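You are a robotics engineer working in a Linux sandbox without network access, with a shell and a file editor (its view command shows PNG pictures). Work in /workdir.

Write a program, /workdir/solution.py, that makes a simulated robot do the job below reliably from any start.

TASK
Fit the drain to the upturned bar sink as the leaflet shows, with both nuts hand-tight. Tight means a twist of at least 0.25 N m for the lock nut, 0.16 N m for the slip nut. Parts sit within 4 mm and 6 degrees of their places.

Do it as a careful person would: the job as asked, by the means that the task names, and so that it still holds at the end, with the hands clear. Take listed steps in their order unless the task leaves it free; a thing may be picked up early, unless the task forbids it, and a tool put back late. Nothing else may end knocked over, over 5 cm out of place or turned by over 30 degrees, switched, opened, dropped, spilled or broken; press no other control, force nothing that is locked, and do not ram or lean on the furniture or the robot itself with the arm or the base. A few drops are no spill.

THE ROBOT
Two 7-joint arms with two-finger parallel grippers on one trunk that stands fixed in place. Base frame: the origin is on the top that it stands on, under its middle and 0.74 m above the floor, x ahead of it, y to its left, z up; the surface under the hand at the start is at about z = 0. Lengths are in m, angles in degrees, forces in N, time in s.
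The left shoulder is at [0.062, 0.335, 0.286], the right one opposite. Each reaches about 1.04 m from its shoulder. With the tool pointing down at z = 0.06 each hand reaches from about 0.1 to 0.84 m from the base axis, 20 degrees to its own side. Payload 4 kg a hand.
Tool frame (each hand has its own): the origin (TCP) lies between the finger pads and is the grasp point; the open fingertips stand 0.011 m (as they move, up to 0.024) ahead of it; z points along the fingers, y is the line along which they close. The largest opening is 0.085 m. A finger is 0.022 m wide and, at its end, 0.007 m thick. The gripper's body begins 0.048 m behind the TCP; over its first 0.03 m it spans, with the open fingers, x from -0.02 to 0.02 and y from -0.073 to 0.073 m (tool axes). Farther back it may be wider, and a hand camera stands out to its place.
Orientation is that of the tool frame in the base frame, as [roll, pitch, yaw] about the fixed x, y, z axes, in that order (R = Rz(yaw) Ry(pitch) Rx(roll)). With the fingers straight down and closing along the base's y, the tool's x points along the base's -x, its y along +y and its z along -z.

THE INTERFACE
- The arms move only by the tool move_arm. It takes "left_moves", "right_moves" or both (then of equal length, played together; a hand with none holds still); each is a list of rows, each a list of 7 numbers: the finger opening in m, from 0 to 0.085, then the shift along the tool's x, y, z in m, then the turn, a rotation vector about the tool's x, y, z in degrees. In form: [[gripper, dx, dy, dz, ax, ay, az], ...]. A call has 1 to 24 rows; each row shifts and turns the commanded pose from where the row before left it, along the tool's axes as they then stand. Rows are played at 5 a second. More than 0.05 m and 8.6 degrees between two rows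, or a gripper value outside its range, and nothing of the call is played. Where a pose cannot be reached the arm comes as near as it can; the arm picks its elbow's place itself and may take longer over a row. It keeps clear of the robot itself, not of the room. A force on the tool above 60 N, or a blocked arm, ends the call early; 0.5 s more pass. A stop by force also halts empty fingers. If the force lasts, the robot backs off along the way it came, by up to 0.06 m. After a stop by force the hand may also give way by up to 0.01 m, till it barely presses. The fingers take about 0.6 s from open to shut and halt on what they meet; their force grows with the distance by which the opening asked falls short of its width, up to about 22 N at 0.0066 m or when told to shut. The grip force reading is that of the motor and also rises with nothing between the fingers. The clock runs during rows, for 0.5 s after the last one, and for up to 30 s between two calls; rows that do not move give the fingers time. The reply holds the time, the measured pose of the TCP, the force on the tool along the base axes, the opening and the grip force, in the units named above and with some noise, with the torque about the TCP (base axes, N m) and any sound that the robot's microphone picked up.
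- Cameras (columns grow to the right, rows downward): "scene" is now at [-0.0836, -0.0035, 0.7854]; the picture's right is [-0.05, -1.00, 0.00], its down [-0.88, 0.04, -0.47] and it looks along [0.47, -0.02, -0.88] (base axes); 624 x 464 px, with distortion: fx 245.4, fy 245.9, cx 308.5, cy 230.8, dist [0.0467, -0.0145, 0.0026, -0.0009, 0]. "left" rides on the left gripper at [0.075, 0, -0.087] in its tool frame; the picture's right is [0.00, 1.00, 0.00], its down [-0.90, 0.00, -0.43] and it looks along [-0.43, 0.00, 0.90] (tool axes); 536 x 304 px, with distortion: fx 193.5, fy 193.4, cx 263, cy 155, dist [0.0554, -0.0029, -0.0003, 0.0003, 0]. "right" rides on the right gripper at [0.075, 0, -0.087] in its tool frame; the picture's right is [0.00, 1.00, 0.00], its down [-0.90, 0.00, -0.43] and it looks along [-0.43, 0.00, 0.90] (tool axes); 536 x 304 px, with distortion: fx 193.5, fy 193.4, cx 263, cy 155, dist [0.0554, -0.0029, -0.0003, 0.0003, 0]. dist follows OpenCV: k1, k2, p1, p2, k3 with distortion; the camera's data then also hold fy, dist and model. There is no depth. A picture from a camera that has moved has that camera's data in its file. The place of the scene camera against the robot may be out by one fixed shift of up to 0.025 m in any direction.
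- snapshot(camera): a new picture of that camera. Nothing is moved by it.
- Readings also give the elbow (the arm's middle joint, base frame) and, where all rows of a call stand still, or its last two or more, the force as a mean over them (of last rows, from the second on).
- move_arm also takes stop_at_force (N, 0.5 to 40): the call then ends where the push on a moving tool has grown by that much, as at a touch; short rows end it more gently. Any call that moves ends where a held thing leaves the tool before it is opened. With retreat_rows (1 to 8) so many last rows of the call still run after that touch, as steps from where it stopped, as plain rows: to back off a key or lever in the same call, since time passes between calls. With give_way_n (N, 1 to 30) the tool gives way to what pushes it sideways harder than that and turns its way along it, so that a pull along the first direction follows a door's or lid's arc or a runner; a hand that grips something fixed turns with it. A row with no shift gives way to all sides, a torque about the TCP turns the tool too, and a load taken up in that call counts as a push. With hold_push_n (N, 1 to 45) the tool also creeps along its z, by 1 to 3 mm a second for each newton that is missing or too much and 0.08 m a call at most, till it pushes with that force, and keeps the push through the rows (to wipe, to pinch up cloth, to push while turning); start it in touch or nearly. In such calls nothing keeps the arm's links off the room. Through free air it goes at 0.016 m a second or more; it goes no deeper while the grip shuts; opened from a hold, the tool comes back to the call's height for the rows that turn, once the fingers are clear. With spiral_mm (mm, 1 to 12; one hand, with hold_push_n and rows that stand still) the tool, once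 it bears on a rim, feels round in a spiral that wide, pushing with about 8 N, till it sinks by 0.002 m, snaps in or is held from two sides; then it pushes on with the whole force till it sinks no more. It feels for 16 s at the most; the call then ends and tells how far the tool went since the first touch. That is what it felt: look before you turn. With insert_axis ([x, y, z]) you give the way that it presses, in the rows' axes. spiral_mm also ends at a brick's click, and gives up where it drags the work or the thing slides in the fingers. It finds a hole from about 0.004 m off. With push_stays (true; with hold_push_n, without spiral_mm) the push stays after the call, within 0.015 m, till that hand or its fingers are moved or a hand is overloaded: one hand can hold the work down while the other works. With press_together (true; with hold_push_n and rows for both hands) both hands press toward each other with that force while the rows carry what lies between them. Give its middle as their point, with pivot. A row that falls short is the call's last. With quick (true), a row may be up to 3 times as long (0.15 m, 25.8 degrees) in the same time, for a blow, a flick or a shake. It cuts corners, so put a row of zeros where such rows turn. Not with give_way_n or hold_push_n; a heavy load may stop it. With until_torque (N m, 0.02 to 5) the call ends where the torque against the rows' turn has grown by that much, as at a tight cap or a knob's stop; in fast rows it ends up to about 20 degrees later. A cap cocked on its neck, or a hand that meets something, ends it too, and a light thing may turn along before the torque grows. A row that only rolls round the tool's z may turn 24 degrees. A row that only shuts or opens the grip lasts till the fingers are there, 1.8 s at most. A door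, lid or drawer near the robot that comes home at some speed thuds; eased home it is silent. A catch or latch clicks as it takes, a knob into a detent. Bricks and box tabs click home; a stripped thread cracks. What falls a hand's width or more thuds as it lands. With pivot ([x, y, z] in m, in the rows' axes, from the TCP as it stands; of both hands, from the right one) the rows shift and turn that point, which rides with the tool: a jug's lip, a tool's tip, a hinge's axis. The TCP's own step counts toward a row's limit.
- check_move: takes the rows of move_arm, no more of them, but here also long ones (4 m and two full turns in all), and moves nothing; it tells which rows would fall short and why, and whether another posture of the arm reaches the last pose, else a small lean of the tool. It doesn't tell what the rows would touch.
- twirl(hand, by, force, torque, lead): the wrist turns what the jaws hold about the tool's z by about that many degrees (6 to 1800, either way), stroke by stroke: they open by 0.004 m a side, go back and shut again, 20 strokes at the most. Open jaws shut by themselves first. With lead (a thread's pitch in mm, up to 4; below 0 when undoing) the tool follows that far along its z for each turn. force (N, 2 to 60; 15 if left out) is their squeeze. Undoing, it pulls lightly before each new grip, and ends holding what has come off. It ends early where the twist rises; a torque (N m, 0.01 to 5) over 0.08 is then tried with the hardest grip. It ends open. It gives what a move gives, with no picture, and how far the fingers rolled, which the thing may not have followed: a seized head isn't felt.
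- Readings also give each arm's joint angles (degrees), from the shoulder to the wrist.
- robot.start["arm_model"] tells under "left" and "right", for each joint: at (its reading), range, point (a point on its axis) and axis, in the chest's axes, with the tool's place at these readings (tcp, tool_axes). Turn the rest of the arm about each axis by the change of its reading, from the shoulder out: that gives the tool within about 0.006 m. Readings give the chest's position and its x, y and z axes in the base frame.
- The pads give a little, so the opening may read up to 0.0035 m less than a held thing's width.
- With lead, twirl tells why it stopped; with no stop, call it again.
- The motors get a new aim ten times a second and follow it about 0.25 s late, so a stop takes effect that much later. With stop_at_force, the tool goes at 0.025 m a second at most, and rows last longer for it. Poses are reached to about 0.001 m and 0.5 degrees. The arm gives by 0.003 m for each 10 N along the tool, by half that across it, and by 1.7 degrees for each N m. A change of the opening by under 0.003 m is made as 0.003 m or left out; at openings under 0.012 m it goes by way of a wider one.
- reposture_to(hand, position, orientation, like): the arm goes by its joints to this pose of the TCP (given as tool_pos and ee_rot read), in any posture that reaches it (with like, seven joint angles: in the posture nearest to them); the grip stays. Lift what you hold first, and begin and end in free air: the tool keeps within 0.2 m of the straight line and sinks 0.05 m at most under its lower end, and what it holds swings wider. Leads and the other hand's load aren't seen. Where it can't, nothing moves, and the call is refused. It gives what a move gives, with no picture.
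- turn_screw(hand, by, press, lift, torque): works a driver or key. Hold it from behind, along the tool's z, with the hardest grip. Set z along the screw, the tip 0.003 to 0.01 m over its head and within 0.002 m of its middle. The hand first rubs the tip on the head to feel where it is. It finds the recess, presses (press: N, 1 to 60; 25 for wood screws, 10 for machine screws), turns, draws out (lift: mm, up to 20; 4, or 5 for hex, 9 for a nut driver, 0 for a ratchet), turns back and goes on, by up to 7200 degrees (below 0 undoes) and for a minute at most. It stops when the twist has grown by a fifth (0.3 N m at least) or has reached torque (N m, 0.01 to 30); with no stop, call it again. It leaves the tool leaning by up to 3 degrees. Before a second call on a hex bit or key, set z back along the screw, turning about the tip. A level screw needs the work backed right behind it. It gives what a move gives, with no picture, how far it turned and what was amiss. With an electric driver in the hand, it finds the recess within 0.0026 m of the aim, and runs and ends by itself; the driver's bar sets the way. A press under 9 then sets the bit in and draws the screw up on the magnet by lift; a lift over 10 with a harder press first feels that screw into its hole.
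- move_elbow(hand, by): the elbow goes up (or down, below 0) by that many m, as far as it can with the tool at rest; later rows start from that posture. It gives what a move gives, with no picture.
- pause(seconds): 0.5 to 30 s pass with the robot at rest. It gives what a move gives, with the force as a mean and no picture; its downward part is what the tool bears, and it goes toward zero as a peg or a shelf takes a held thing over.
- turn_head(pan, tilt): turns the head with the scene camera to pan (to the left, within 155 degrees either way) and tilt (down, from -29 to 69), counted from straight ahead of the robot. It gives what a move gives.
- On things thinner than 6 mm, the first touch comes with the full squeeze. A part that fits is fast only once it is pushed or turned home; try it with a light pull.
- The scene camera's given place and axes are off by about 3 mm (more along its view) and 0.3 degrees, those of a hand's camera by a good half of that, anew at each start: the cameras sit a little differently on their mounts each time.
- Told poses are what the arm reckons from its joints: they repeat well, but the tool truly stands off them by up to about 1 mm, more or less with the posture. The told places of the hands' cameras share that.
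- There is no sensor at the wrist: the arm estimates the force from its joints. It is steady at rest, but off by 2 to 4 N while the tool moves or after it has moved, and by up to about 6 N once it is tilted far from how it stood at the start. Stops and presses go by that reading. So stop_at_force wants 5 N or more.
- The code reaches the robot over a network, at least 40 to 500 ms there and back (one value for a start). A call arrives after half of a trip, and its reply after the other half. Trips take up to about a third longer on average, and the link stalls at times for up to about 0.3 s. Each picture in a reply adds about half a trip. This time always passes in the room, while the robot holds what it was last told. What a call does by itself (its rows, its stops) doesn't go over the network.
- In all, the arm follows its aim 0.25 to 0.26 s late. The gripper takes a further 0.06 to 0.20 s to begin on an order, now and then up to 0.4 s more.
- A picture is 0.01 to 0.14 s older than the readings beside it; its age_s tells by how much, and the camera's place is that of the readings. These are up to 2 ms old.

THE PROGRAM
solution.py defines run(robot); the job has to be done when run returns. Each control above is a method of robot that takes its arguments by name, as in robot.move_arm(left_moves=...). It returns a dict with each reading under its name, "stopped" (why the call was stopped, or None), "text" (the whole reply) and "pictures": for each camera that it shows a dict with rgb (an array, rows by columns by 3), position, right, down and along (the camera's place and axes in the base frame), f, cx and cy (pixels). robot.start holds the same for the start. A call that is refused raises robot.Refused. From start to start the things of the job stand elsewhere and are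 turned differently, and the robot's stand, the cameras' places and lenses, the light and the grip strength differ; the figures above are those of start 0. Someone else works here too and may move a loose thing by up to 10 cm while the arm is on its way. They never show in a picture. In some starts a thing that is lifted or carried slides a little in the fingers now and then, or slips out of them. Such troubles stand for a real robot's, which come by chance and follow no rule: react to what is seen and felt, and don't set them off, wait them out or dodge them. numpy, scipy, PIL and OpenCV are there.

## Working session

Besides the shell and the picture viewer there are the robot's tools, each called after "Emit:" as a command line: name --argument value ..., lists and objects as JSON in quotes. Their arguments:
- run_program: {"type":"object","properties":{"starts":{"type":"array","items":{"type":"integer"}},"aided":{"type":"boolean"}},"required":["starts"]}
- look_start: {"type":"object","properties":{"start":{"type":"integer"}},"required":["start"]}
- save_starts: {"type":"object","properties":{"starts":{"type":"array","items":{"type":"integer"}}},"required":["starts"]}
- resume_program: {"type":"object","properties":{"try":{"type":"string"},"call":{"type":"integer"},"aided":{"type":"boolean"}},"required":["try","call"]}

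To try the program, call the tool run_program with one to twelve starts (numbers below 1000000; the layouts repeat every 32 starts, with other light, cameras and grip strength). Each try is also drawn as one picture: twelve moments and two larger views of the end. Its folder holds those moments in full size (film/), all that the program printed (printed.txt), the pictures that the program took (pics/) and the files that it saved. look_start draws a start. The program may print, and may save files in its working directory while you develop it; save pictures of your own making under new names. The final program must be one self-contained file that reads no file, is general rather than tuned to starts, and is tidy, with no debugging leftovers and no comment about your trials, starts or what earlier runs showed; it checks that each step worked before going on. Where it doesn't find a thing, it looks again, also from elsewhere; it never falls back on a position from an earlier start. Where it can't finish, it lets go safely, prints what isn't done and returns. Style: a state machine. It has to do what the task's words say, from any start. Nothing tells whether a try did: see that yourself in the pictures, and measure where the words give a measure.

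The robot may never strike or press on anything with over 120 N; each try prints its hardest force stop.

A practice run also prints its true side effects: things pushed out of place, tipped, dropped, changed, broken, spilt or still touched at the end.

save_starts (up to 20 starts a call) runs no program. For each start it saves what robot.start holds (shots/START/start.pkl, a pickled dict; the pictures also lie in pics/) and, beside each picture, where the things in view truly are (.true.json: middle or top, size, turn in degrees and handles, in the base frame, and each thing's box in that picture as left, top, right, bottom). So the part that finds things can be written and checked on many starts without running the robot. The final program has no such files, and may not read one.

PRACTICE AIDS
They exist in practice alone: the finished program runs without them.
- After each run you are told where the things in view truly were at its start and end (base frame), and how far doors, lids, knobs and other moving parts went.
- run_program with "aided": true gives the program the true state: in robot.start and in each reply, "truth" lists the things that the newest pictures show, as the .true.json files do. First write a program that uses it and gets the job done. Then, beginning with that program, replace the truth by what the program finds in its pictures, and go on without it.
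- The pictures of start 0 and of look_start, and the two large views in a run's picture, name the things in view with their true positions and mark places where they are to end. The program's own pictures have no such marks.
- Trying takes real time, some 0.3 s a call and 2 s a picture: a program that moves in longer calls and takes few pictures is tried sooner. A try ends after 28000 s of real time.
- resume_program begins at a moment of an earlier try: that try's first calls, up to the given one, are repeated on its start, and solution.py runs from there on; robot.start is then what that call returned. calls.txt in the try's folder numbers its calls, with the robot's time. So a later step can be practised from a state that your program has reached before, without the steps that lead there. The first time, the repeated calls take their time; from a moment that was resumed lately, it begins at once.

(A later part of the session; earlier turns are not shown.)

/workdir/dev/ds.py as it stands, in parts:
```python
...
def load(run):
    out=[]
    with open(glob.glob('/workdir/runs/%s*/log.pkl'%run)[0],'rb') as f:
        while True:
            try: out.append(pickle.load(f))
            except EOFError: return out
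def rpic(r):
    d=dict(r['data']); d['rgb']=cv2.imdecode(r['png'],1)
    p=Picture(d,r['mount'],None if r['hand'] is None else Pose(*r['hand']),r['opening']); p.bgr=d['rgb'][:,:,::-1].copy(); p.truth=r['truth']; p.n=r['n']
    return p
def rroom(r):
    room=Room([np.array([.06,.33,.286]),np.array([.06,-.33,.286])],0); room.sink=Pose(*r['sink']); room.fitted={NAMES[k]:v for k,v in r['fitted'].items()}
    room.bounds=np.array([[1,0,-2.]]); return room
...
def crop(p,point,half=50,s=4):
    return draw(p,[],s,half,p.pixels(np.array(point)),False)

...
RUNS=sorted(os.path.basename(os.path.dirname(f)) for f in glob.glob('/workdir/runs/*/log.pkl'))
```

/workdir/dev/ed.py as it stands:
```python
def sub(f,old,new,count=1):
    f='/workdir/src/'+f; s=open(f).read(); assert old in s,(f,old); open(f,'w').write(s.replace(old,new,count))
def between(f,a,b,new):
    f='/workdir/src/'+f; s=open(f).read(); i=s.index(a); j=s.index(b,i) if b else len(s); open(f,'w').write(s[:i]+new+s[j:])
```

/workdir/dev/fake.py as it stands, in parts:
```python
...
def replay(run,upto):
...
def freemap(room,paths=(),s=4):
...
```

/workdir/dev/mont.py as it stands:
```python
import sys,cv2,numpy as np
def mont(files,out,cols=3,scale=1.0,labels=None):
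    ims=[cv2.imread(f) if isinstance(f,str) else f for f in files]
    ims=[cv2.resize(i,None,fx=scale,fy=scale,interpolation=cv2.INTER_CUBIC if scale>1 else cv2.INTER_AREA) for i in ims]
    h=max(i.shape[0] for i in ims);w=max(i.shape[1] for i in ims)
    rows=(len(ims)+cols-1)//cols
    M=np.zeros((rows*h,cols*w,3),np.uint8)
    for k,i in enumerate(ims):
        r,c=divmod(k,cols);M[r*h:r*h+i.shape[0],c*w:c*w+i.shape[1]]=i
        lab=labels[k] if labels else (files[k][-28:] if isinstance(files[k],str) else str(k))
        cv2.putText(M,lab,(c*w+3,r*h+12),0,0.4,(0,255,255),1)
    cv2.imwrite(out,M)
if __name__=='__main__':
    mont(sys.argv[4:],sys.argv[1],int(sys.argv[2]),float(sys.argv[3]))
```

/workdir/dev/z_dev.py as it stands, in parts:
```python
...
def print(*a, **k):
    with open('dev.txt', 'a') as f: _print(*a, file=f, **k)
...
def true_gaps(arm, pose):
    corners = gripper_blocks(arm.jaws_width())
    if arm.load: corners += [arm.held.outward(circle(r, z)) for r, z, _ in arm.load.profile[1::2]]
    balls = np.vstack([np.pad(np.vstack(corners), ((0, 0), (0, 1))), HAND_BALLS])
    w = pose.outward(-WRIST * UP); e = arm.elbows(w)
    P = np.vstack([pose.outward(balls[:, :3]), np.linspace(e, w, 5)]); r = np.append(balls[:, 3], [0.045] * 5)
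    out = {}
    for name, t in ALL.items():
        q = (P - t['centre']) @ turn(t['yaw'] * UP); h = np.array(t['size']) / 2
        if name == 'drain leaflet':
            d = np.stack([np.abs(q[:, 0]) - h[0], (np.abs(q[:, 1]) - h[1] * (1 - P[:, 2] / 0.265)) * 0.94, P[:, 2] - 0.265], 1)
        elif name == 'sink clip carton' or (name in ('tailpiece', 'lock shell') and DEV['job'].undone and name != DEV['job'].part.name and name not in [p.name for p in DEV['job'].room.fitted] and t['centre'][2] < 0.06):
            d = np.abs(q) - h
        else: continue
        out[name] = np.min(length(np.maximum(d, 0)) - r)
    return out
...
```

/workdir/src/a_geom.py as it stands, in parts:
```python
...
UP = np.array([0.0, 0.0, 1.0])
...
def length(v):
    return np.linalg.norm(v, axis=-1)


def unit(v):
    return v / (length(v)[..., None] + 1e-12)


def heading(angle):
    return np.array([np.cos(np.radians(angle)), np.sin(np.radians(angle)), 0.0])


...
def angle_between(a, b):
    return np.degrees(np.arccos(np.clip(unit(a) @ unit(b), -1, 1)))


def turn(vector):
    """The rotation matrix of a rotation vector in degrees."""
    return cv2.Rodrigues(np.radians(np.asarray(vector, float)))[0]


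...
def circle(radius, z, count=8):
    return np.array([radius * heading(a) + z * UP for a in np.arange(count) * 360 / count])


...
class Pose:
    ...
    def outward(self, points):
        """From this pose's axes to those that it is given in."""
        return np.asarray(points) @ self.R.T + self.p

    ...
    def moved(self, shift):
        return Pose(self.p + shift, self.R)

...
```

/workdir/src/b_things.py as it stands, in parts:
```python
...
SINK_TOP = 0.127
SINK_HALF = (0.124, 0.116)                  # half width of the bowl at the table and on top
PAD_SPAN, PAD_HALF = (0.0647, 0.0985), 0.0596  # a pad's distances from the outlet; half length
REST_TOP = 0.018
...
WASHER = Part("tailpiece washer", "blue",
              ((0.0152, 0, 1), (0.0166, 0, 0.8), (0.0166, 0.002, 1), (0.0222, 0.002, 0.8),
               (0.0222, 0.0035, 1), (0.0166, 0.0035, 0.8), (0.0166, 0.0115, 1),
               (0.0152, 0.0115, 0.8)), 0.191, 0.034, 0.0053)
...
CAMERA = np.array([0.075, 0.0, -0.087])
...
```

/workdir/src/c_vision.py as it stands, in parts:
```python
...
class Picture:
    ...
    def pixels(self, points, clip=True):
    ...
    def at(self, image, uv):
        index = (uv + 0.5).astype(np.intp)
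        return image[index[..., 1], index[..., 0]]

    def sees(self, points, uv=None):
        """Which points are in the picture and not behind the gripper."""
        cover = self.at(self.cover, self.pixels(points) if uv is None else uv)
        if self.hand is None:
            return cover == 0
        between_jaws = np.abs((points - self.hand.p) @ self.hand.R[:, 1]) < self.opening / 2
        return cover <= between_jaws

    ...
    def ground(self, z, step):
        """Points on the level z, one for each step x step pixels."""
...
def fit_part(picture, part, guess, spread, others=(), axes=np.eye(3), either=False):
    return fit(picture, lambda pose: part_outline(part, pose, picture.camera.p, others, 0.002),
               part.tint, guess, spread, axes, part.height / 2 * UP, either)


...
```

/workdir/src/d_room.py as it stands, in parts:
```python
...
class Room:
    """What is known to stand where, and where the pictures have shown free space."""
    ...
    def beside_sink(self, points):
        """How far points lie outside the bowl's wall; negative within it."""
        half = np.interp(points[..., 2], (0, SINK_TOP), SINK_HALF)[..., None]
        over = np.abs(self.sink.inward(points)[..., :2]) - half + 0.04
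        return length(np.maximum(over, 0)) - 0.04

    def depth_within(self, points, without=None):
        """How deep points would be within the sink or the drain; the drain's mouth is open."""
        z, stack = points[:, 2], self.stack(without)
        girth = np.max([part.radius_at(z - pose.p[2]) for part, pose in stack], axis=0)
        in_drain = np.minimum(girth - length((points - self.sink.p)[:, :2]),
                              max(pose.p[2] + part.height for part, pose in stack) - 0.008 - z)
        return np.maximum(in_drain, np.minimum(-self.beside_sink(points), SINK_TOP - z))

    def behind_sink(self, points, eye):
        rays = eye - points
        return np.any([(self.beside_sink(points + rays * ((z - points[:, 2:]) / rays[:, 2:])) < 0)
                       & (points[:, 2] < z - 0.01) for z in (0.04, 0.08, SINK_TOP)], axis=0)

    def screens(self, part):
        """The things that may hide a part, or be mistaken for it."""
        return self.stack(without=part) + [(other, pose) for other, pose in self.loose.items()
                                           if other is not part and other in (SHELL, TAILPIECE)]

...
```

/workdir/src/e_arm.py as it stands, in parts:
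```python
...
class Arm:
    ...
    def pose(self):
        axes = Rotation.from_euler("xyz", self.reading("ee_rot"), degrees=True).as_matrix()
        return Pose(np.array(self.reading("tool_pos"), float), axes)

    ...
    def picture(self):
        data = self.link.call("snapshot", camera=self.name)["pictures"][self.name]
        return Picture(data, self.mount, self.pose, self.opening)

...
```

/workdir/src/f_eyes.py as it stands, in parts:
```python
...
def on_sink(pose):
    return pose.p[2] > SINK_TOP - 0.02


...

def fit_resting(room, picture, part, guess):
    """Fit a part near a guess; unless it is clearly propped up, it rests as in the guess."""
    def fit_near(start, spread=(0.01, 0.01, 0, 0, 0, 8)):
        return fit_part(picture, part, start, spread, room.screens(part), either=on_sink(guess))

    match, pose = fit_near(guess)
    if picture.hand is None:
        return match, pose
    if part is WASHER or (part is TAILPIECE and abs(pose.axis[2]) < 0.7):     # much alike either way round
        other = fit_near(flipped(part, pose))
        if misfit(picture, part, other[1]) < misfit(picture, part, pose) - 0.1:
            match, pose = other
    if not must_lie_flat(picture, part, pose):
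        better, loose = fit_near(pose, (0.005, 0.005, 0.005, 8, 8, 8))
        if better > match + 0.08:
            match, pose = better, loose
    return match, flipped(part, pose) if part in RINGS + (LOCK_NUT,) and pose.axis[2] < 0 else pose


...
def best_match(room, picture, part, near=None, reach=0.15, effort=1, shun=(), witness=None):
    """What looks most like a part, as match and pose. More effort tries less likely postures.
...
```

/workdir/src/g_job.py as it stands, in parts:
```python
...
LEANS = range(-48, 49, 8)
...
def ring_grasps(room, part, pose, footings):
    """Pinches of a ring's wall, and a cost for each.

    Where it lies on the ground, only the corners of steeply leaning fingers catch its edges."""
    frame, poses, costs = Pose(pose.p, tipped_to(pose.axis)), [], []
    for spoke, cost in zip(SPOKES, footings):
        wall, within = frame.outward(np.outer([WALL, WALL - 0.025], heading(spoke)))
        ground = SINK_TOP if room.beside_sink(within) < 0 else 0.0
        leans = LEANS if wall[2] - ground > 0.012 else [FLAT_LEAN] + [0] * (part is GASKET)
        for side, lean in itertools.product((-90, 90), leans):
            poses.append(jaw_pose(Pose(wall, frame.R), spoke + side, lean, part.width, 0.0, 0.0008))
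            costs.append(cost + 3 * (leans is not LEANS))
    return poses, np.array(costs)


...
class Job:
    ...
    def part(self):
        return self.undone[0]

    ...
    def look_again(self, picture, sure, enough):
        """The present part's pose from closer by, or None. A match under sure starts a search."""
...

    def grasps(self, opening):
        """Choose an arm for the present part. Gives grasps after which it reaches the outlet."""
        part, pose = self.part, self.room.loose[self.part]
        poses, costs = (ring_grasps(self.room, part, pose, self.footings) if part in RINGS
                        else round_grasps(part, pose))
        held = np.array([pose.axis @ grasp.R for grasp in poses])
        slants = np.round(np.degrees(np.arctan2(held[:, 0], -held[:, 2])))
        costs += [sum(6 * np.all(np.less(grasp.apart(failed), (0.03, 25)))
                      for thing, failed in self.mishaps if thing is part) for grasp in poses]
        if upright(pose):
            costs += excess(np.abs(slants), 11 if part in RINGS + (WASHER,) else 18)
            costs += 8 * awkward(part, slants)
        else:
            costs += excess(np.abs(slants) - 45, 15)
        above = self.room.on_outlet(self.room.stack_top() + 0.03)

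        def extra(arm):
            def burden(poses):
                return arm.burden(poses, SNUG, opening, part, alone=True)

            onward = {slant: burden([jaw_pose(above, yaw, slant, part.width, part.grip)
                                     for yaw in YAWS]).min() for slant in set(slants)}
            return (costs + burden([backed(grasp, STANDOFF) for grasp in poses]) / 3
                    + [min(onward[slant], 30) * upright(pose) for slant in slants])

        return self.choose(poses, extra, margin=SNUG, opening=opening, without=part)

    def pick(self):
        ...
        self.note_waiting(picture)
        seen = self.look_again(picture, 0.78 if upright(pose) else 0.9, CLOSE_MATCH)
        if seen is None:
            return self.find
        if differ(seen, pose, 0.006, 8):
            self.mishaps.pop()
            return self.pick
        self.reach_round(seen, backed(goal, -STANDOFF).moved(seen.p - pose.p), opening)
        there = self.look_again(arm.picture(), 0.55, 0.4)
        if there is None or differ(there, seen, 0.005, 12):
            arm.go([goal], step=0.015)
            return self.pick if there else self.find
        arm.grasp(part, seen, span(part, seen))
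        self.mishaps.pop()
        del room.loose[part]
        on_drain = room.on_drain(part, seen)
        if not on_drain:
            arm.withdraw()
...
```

View /workdir/dev/m.png

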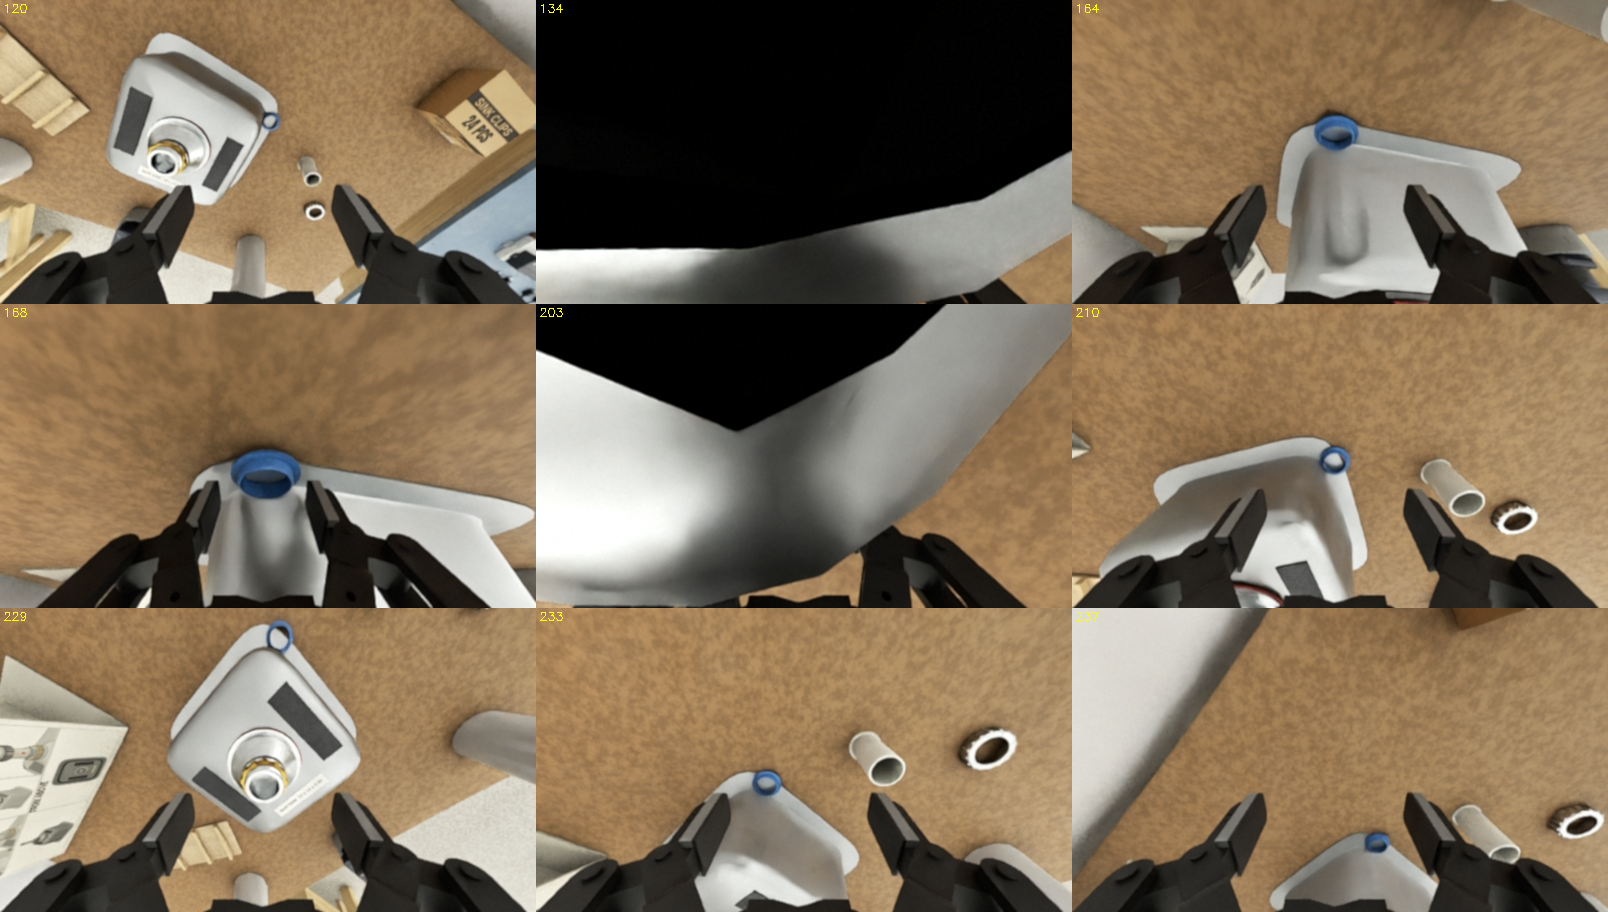

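```bash
cd /workdir/dev; export OMP_NUM_THREADS=1 OPENBLAS_NUM_THREADS=1; cat > t.py <<'E'
from ds import *
L={r['n']:r for r in load('041_start29')}
ims=[];lab=[]
def rr(h,rad,z):
    P=[]
    for k,(sx,sy) in enumerate(((1,1),(-1,1),(-1,-1),(1,-1))):
        for a in range(0,91,10): P.append([sx*(h-rad),sy*(h-rad),z]+rad*heading(90*k+a))
    return np.array(P)
for n in (164,210,233,229):
    r=L[n];p=rpic(r); room=rroom(r)
    s=3; im=cv2.resize(p.bgr,None,fx=s,fy=s,interpolation=cv2.INTER_CUBIC)
    for h,rad,z,c in ((0.15,0.04,0.003,(0,255,0)),(0.124,0.04,0.003,(0,0,255)),(0.116,0.04,0.127,(255,0,255))):
        P=room.sink.outward(rr(h,rad,z-SINK_TOP)); P=np.vstack([np.linspace(a,b,6) for a,b in zip(P,np.roll(P,-1,0))])
        for a in (p.pixels(P,False)+.5)*s: cv2.circle(im,tuple(int(v) for v in a),1,c,-1)
    ims.append(im[:,300:1300]);lab.append(str(n))
mont(ims,'m.png',2,1,lab)
for n in (134,203):
    p=rpic(L[n]); print(p.camera.p, rroom(L[n]).beside_sink(p.camera.p))
E
python3 t.py
```

```text
[ 0.44649168 -0.1227316   0.13501543] -0.017892402625639806
[ 0.45947465 -0.11873168  0.13654625] -0.013838140325626948
```

View /workdir/dev/m.png

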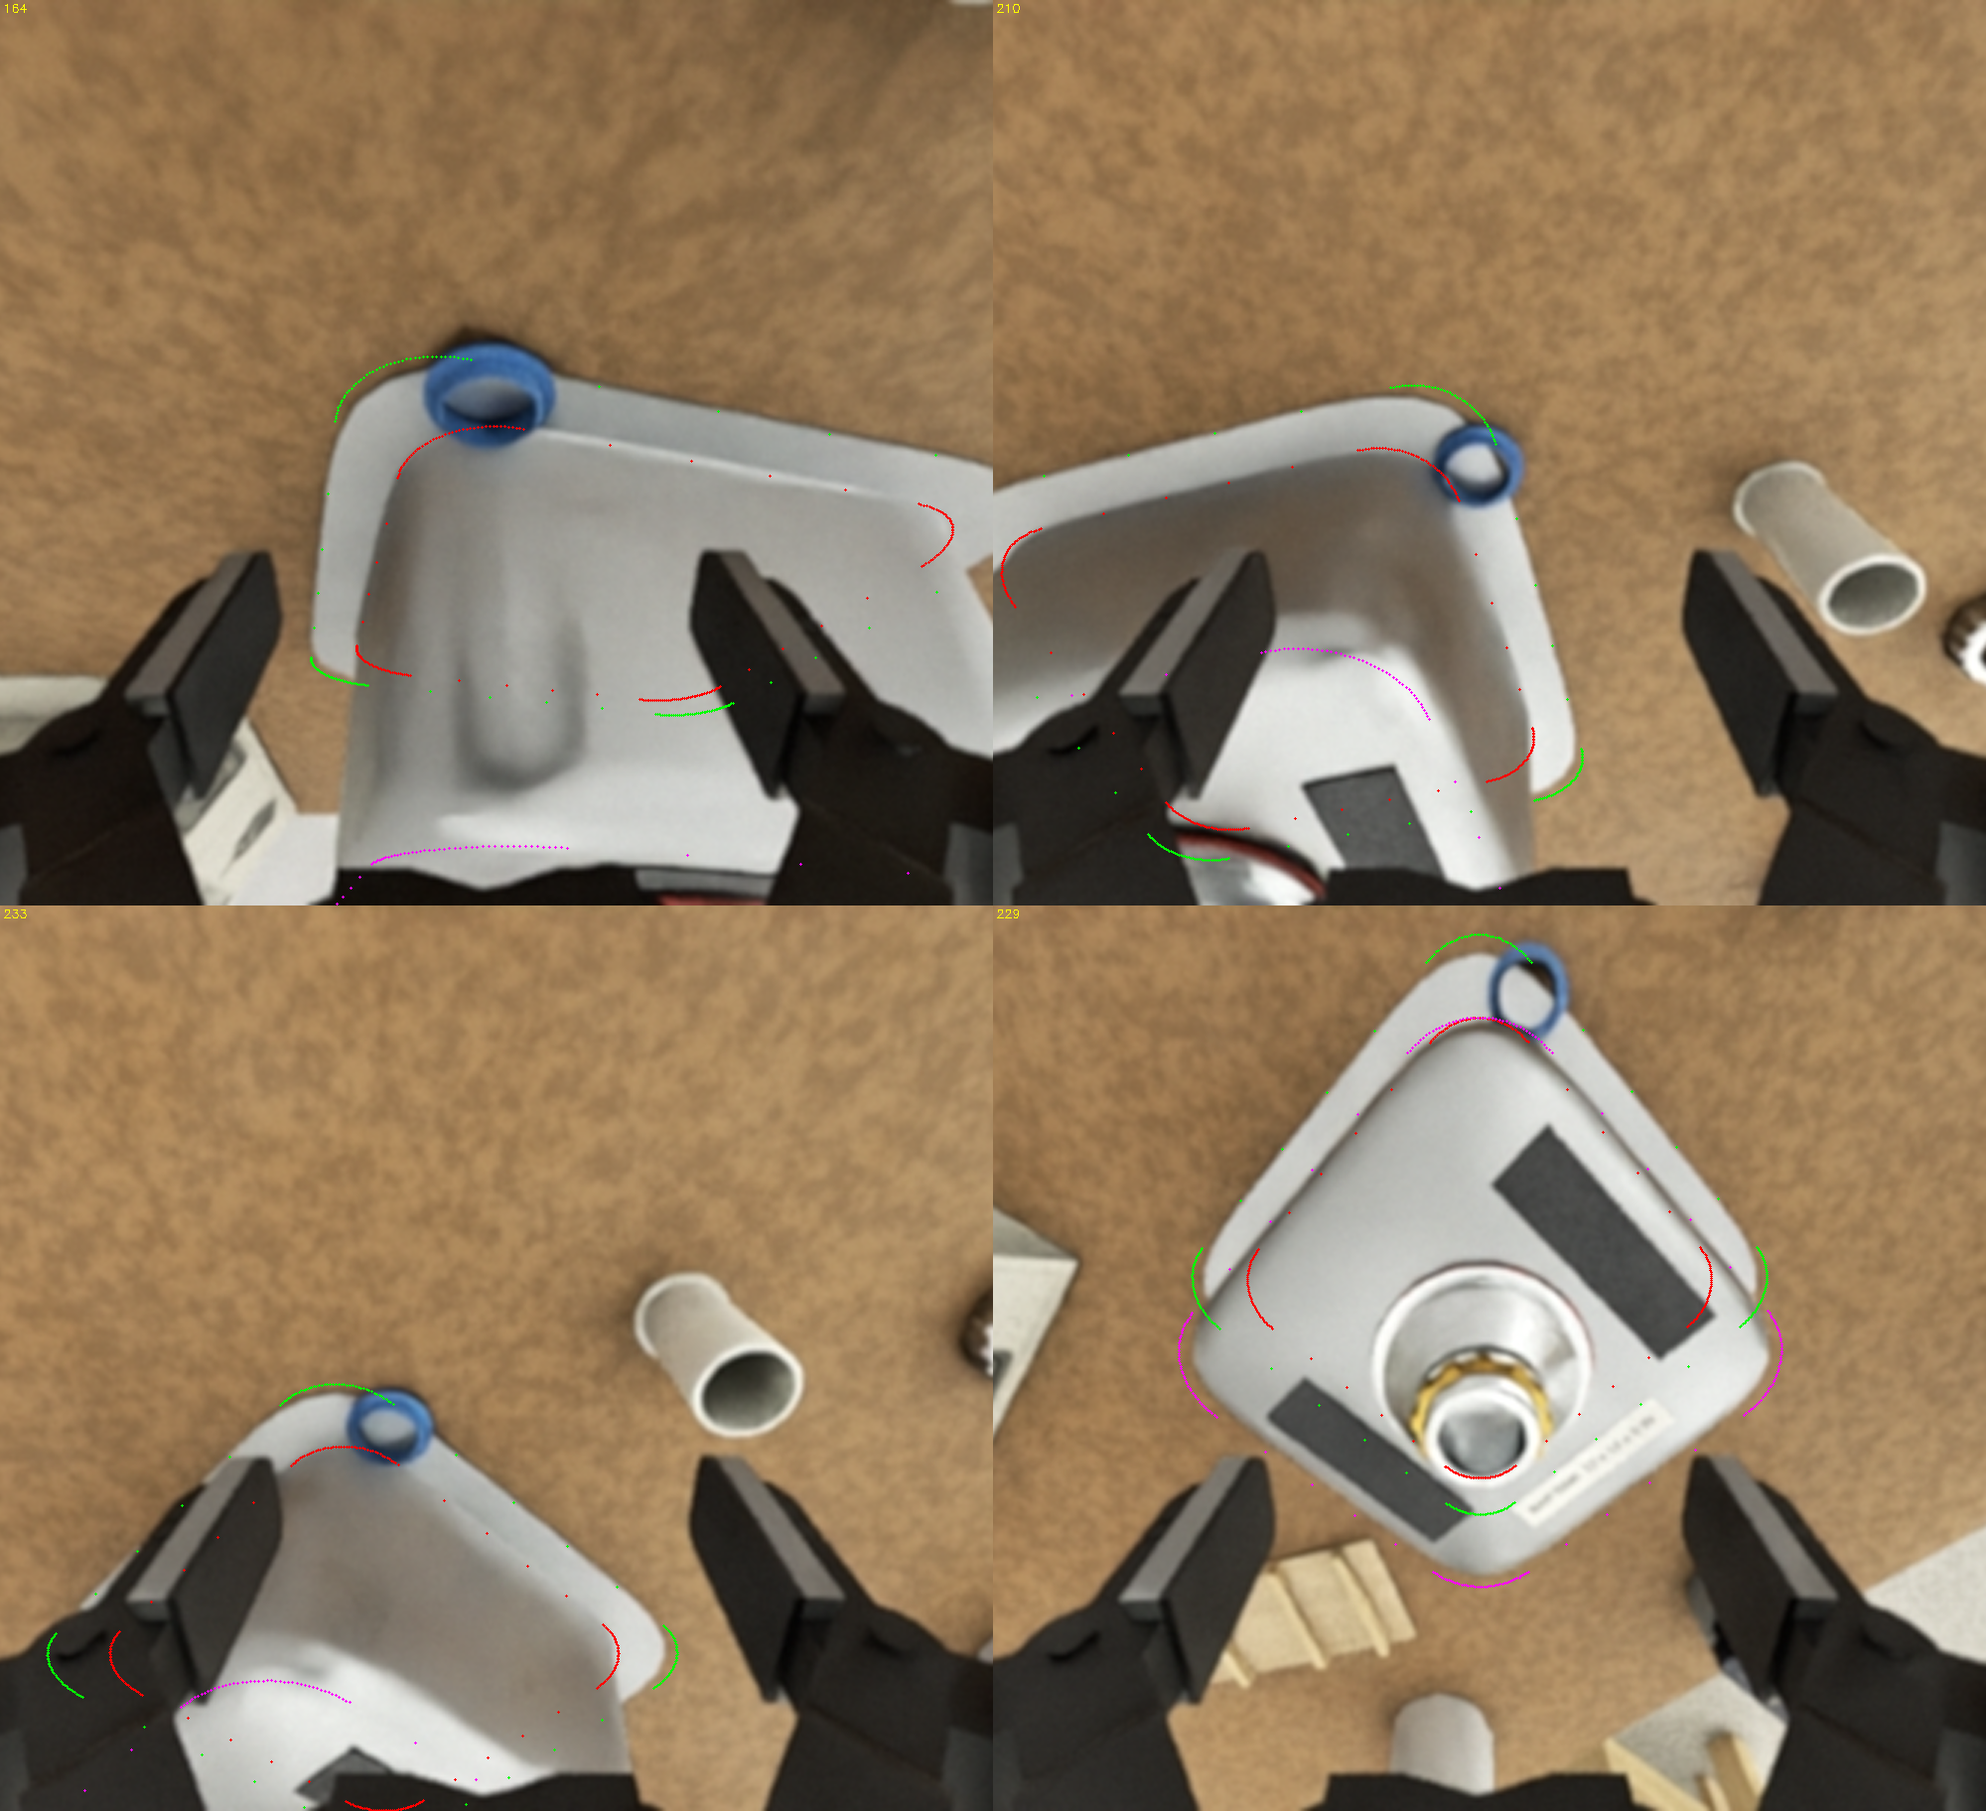

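```bash
cd /workdir/dev; export OMP_NUM_THREADS=1 OPENBLAS_NUM_THREADS=1; cat > t.py <<'E'
from ed import *
sub('b_things.py','''PAD_SPAN, PAD_HALF''','''RIM_TOP, RIM_WIDTH = 0.003, 0.026           # the flat rim on which the bowl stands
PAD_SPAN, PAD_HALF''')
sub('d_room.py','''    def depth_within(self''','''    def ground(self, point):
        """The level of the sink, its rim or the table below a point."""
        beside = self.beside_sink(point)
        return SINK_TOP if beside < 0 < point[2] - 0.1 else RIM_TOP if beside < RIM_WIDTH else 0.0

    def depth_within(self''')
sub('f_eyes.py','''def fit_resting(room, picture, part, guess):''','''def grounded(room, picture, part, pose):
    """A low pose, slid along the line of sight till it rests on the table or on the sink's rim."""
    points = pose.outward(part.cloud)
    foot = points[points[:, 2] < points[:, 2].min() + 0.001].mean(axis=0)
    ray = picture.camera.p - foot
    return pose.moved(ray * (room.ground(foot) - foot[2]) / ray[2]) if foot[2] < RIM_TOP + 0.002 else pose


def fit_resting(room, picture, part, guess):''')
sub('f_eyes.py','''        return fit_part(picture, part, start, spread, room.screens(part), either=on_sink(guess))
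''','''        return fit_part(picture, part, grounded(room, picture, part, start), spread,
                        room.screens(part), either=on_sink(guess))
''')
sub('g_job.py','''        ground = SINK_TOP if room.beside_sink(within) < 0 else 0.0
        leans = LEANS if wall[2] - ground > 0.012''','''        leans = LEANS if wall[2] - room.ground(within) > 0.012''')
sub('g_job.py','''                      for thing, failed in self.mishaps if thing is part) for grasp in poses]
''','''                      for thing, failed in self.mishaps if thing is part) for grasp in poses]
        costs += [10 * self.hidden(grasp) for grasp in poses]
''')
sub('g_job.py','''    def grasps(self, opening):''','''    def hidden(self, hand):
        """Whether the sink hides the present part from the camera of a hand at this pose."""
        points = self.room.loose[self.part].outward(self.part.cloud[::5])
        return self.room.behind_sink(points, hand.outward(CAMERA)).mean() > 0.3

    def grasps(self, opening):''')
sub('g_job.py','''        there = self.look_again(arm.picture(), 0.55, 0.4)
''','''        there = seen if self.hidden(arm.pose) else self.look_again(arm.picture(), 0.55, 0.4)
''')
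E
python3 t.py; cat > t.py <<'E'
from ds import *
L={r['n']:r for r in load('041_start29')}
for n in (120,124,130,140,145,149,160,164,168,176,180,184,192,199,210,229,233,237,451,461,465,480,484):
    r=L[n];p=rpic(r);t=r['truth'].get('tailpiece washer'); room=rroom(r); room.lifted.add(WASHER)
    t0=time.time(); m,pose=best_match(room,p,WASHER,np.array(t['centre']),0.15,3)
    print(n,round(m,2),pose and (np.round((pose.outward(WASHER.height/2*UP)-t['centre'])*1000,1),round(angle_between(pose.axis,UP))),round(time.time()-t0,1))
E
python3 t.py
```

```text
120 0.68 (array([ 3.6,  7.2, 11.1]), 40) 2.4
124 0.98 (array([ 1.6,  2.3, -0.3]), 0) 0.3
130 0.88 (array([ 0.7,  0.5, -0.3]), 0) 0.4
140 0.97 (array([ 1.5,  2. , -0.2]), 0) 0.2
145 0.97 (array([ 2.1,  2.6, -0.3]), 0) 0.3
149 0.92 (array([ 1.6,  2.1, -0.3]), 0) 0.4
160 0.96 (array([ 1.3,  2.4, -0.2]), 0) 0.2
164 0.97 (array([ 1.9,  2.6, -0.3]), 0) 0.3
168 0.96 (array([ 1.3,  2.9, -0.3]), 0) 0.4
176 0.98 (array([ 2.1,  1.3, -0.3]), 0) 0.2
180 0.98 (array([ 2.5,  1.5, -0.3]), 0) 0.3
184 0.95 (array([ 1.9,  1.9, -0.3]), 0) 0.4
192 0.98 (array([ 1.4,  2.4, -0.2]), 0) 0.2
199 0.98 (array([ 0.9,  0.8, -0.3]), 0) 0.3
210 0.97 (array([ 0.8,  2.1, -0.2]), 0) 0.2
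229 0.83 (array([ 0.8,  2.3, -0.2]), 0) 0.2
233 0.97 (array([ 1.5,  1.7, -0.2]), 0) 0.2
237 0.94 (array([ 1.7,  1.3, -0.3]), 0) 0.2
451 0.98 (array([ 0.2,  1. , -0.3]), 0) 0.2
461 0.97 (array([ 1.8,  2.4, -0.3]), 0) 0.3
465 0.94 (array([ 1.3,  2.6, -0.3]), 0) 0.4
480 0.98 (array([ 1.1,  0.2, -0.2]), 0) 0.3
484 0.61 (array([ 0.9,  1.9, -1.2]), 21) 8.5
```

```bash
cd /workdir/dev; export OMP_NUM_THREADS=1 OPENBLAS_NUM_THREADS=1; cat > t.py <<'E'
from fake import *
job,T=replay('041_start29',92)
print({k:(v['centre'],v['size'],v['yaw']) for k,v in T.items() if k in('sink clip carton','drain leaflet')})
t=T['sink clip carton']; h=np.array(t['size'])/2
box=np.array([(sx*h[0],sy*h[1],0) for sx,sy in((1,1),(1,-1),(-1,-1),(-1,1),(1,1))])@turn(t['yaw']*UP).T+t['centre']
box=np.vstack([np.linspace(a,b,10) for a,b in zip(box,box[1:])])
ims=freemap(job.room,[(box,(0,0,255)),([np.array([.455,-.502,0])],(0,200,0))])[:3]
L=[r for r in load('041_start29') if r['n']<=92 and r['state'] in('survey','find','pick')]
for r in L:
    p=rpic(r)
    if p.sees(np.array([t['centre']])).any():
        im=p.bgr.copy(); bare=cv2.morphologyEx((p.table & (p.cover == 0)).astype(np.uint8),cv2.MORPH_OPEN, np.ones((5, 5), np.uint8))
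        im[bare>0]=im[bare>0]//2+np.array([0,100,0],np.uint8); ims.append(im)
ims=[cv2.resize(i,(536,int(i.shape[0]*536/i.shape[1]))) for i in ims]
ims=[np.pad(i,((0,430-i.shape[0]),(0,0),(0,0))) for i in ims]
mont(ims[:12],'m.png',3,1,['']*12)
E
python3 t.py
```

```text
{'sink clip carton': ([0.68, -0.51, 0.04], [0.14, 0.1, 0.08], -97.0), 'drain leaflet': ([0.629, 0.364, 0.133], [0.42, 0.193, 0.265], -82.0)}
```

View /workdir/dev/m.png

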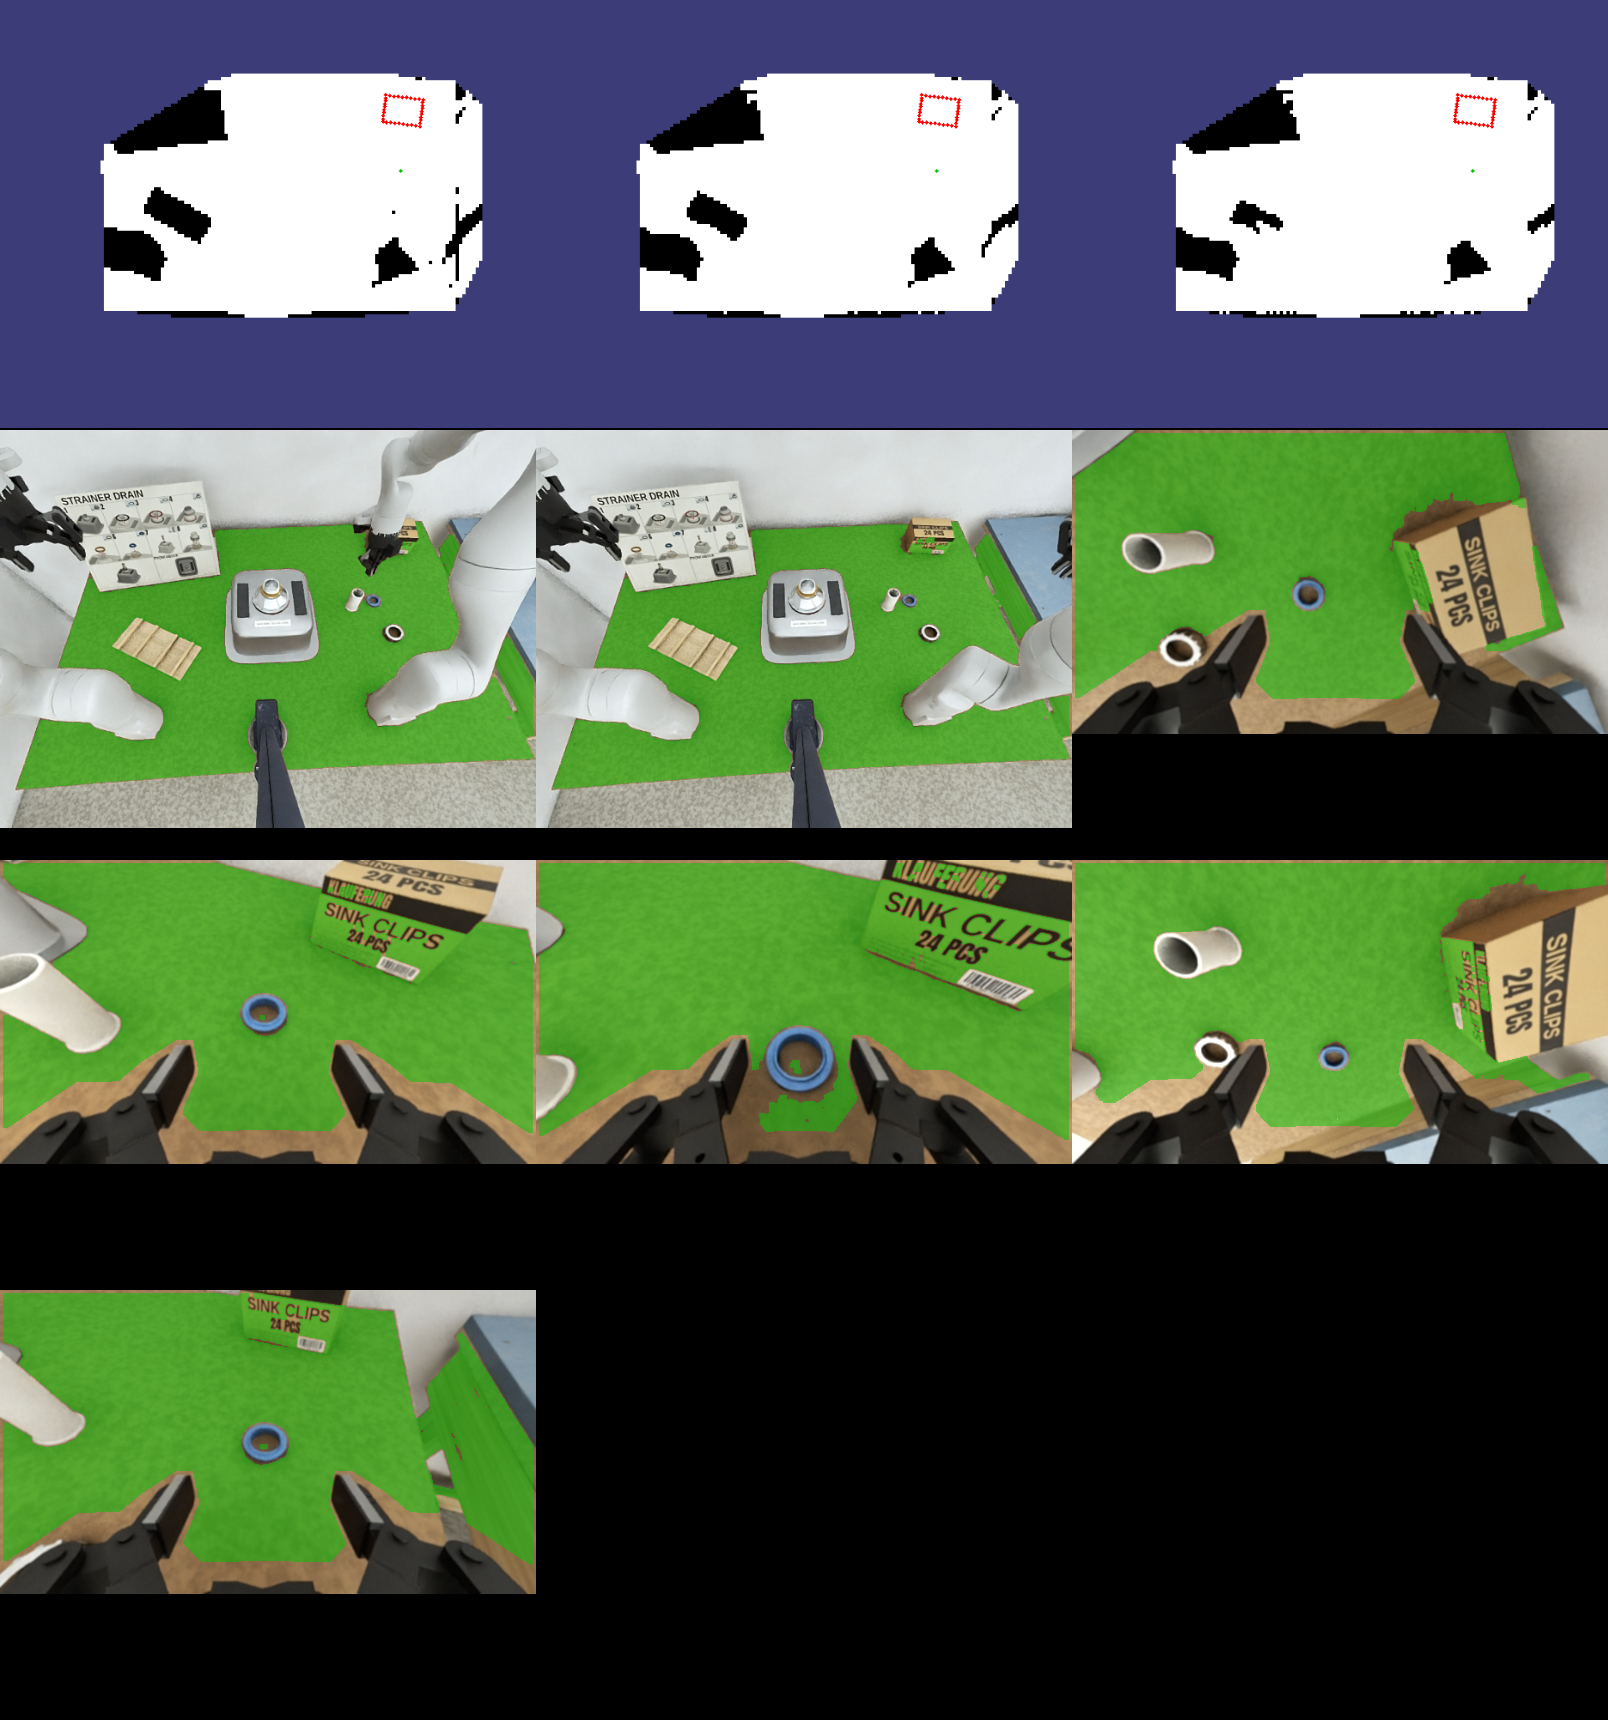

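```bash
cd /workdir/dev; export OMP_NUM_THREADS=1 OPENBLAS_NUM_THREADS=1; cat > t.py <<'E'
from fake import *
runs=[r for r in RUNS if r[:3] in('035','039','040','041')]
room=Room([np.array([.06,.33,.286]),np.array([.06,-.33,.286])],0)
V=[(5,0),(5,45),(15,45),(5,55),(15,55),(25,45)]
for run in runs:
    L=[r for r in load(run) if r['state'] in('survey','find','pick','check')]
    T={}
    for r in L[::-1]: T.update(r['truth'])
    t=T.get('sink clip carton')
    if not t: continue
    q=np.abs((room.cells-t['centre'])@turn(t['yaw']*UP))[...,:2]-np.array(t['size'][:2])/2
    inb=q.max(-1)<0; gap=length(np.maximum(q,0))
    F=np.zeros((len(V),2,128,160),bool)
    for r in L[:60]:
        p=rpic(r); ray=p.camera.p-room.cells
        for v,(k,el) in enumerate(V):
            bare=cv2.morphologyEx((p.table&(p.cover==0)).astype(np.uint8),cv2.MORPH_OPEN,np.ones((k if p.hand is not None else 5,)*2,np.uint8))
            for lv,z in enumerate((0,0.04)):
                ok=p.at(bare,p.pixels(room.cells+z*UP))>0
                if p.hand is not None: ok&=unit(ray-z*UP)[...,2]>np.sin(np.radians(el))
                F[v,lv:]|=ok
    print(run,' | '.join('%3d%% %3d%% %4d'%(100*F[v,0][inb].mean(),100*F[v,1][inb].mean(),F[v,0].sum()) for v in range(len(V))),flush=True)
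E
python3 t.py
```

```text
035_start10  97%  98% 6408 |  94%  97% 5933 |  90%  95% 5876 |  86%  94% 5632 |  86%  93% 5605 |  87%  94% 5863
035_start12  68%  74% 6144 |  62%  69% 5757 |  61%  68% 5683 |  62%  69% 5442 |  61%  68% 5389 |  61%  68% 5666
035_start14  75%  90% 6247 |  75%  90% 5673 |  71%  84% 5625 |  71%  84% 5417 |  71%  84% 5390 |  70%  83% 5617
035_start16  91%  95% 6403 |  86%  89% 6076 |  72%  80% 6029 |  72%  78% 5886 |  72%  78% 5871 |  70%  78% 6024
035_start17  93%  97% 6535 |  85%  92% 6047 |  85%  91% 6012 |  85%  90% 5757 |  85%  90% 5736 |  85%  91% 5996
035_start18  86%  90% 6203 |  78%  81% 5859 |  75%  81% 5812 |  72%  79% 5583 |  72%  79% 5554 |  74%  80% 5796
035_start19  87%  90% 6591 |  84%  90% 5936 |  83%  90% 5901 |  84%  90% 5844 |  83%  90% 5827 |  83%  90% 5888
035_start20  58%  69% 6154 |  31%  47% 4989 |  28%  43% 4919 |  22%  40% 4780 |  22%  40% 4729 |  22%  40% 4895
039_start21  76%  85% 6009 |  75%  84% 5467 |  75%  84% 5434 |  75%  84% 5163 |  75%  84% 5139 |  75%  84% 5409
039_start22  78%  81% 6046 |  78%  81% 5593 |  78%  81% 5552 |  78%  81% 5325 |  78%  81% 5298 |  78%  81% 5528
039_start23  75%  79% 6243 |  64%  73% 5422 |  64%  73% 5368 |  64%  73% 4990 |  64%  73% 4954 |  64%  73% 5353
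039_start24  70%  73% 5874 |  15%  21% 5190 |  15%  21% 5145 |  15%  21% 4980 |  15%  21% 4944 |  15%  21% 5131
039_start25  90%  94% 6505 |  90%  94% 6262 |  90%  94% 6211 |  90%  94% 6105 |  90%  94% 6072 |  90%  94% 6183
039_start26  87%  87% 6005 |  76%  85% 5633 |  76%  85% 5573 |  75%  84% 5392 |  75%  84% 5350 |  76%  85% 5565
040_start22  89%  95% 6441 |  89%  95% 5787 |  81%  86% 5738 |  85%  91% 5548 |  79%  83% 5518 |  78%  81% 5718
040_start26  90%  90% 6439 |  83%  87% 6261 |  80%  87% 6176 |  83%  87% 5995 |  79%  86% 5927 |  80%  87% 6160
040_start27  96%  98% 6674 |  96%  98% 6197 |  94%  98% 6120 |  96%  98% 5961 |  94%  98% 5900 |  89%  92% 6092
040_start28 100% 100% 6767 | 100% 100% 6686 |  98%  98% 6575 | 100% 100% 6499 |  98%  98% 6420 |  98%  98% 6528
040_start29  90%  91% 6283 |  71%  75% 5875 |  65%  72% 5834 |  63%  71% 5616 |  63%  71% 5593 |  64%  72% 5824
040_start30  80%  83% 6132 |  78%  81% 5688 |  76%  81% 5611 |  75%  81% 5424 |  75%  81% 5383 |  74%  81% 5559
040_start31  56%  64% 6228 |  37%  50% 5493 |  28%  41% 5435 |  31%  43% 5322 |  25%  38% 5282 |  25%  38% 5417
041_start29 100% 100% 6399 |  82%  85% 6076 |  81%  85% 6048 |  81%  85% 6022 |  81%  85% 6007 |  81%  85% 6041
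```

```bash
cd /workdir/dev; export OMP_NUM_THREADS=1 OPENBLAS_NUM_THREADS=1; cat > t.py <<'E'
from fake import *
runs=[r for r in RUNS if r[:3] in('035','039','040')]
ims=[];lab=[]
for run in runs[::2]:
    L=[r for r in load(run) if r['state'] in('survey',) and r['hand'] is None]
    r=L[-1]; t=r['truth'].get('sink clip carton')
    if not t: continue
    p=rpic(r)
    ims.append(crop(p,t['centre'],40,4)); lab.append(run)
    bare=cv2.morphologyEx((p.table & (p.cover == 0)).astype(np.uint8),cv2.MORPH_OPEN, np.ones((5, 5), np.uint8))
    p.bgr[bare>0]=p.bgr[bare>0]//2+np.array([0,100,0],np.uint8)
    ims.append(crop(p,t['centre'],40,4)); lab.append('')
mont(ims,'m.png',6,1,lab)
E
python3 t.py
```

```text
(no output)
```

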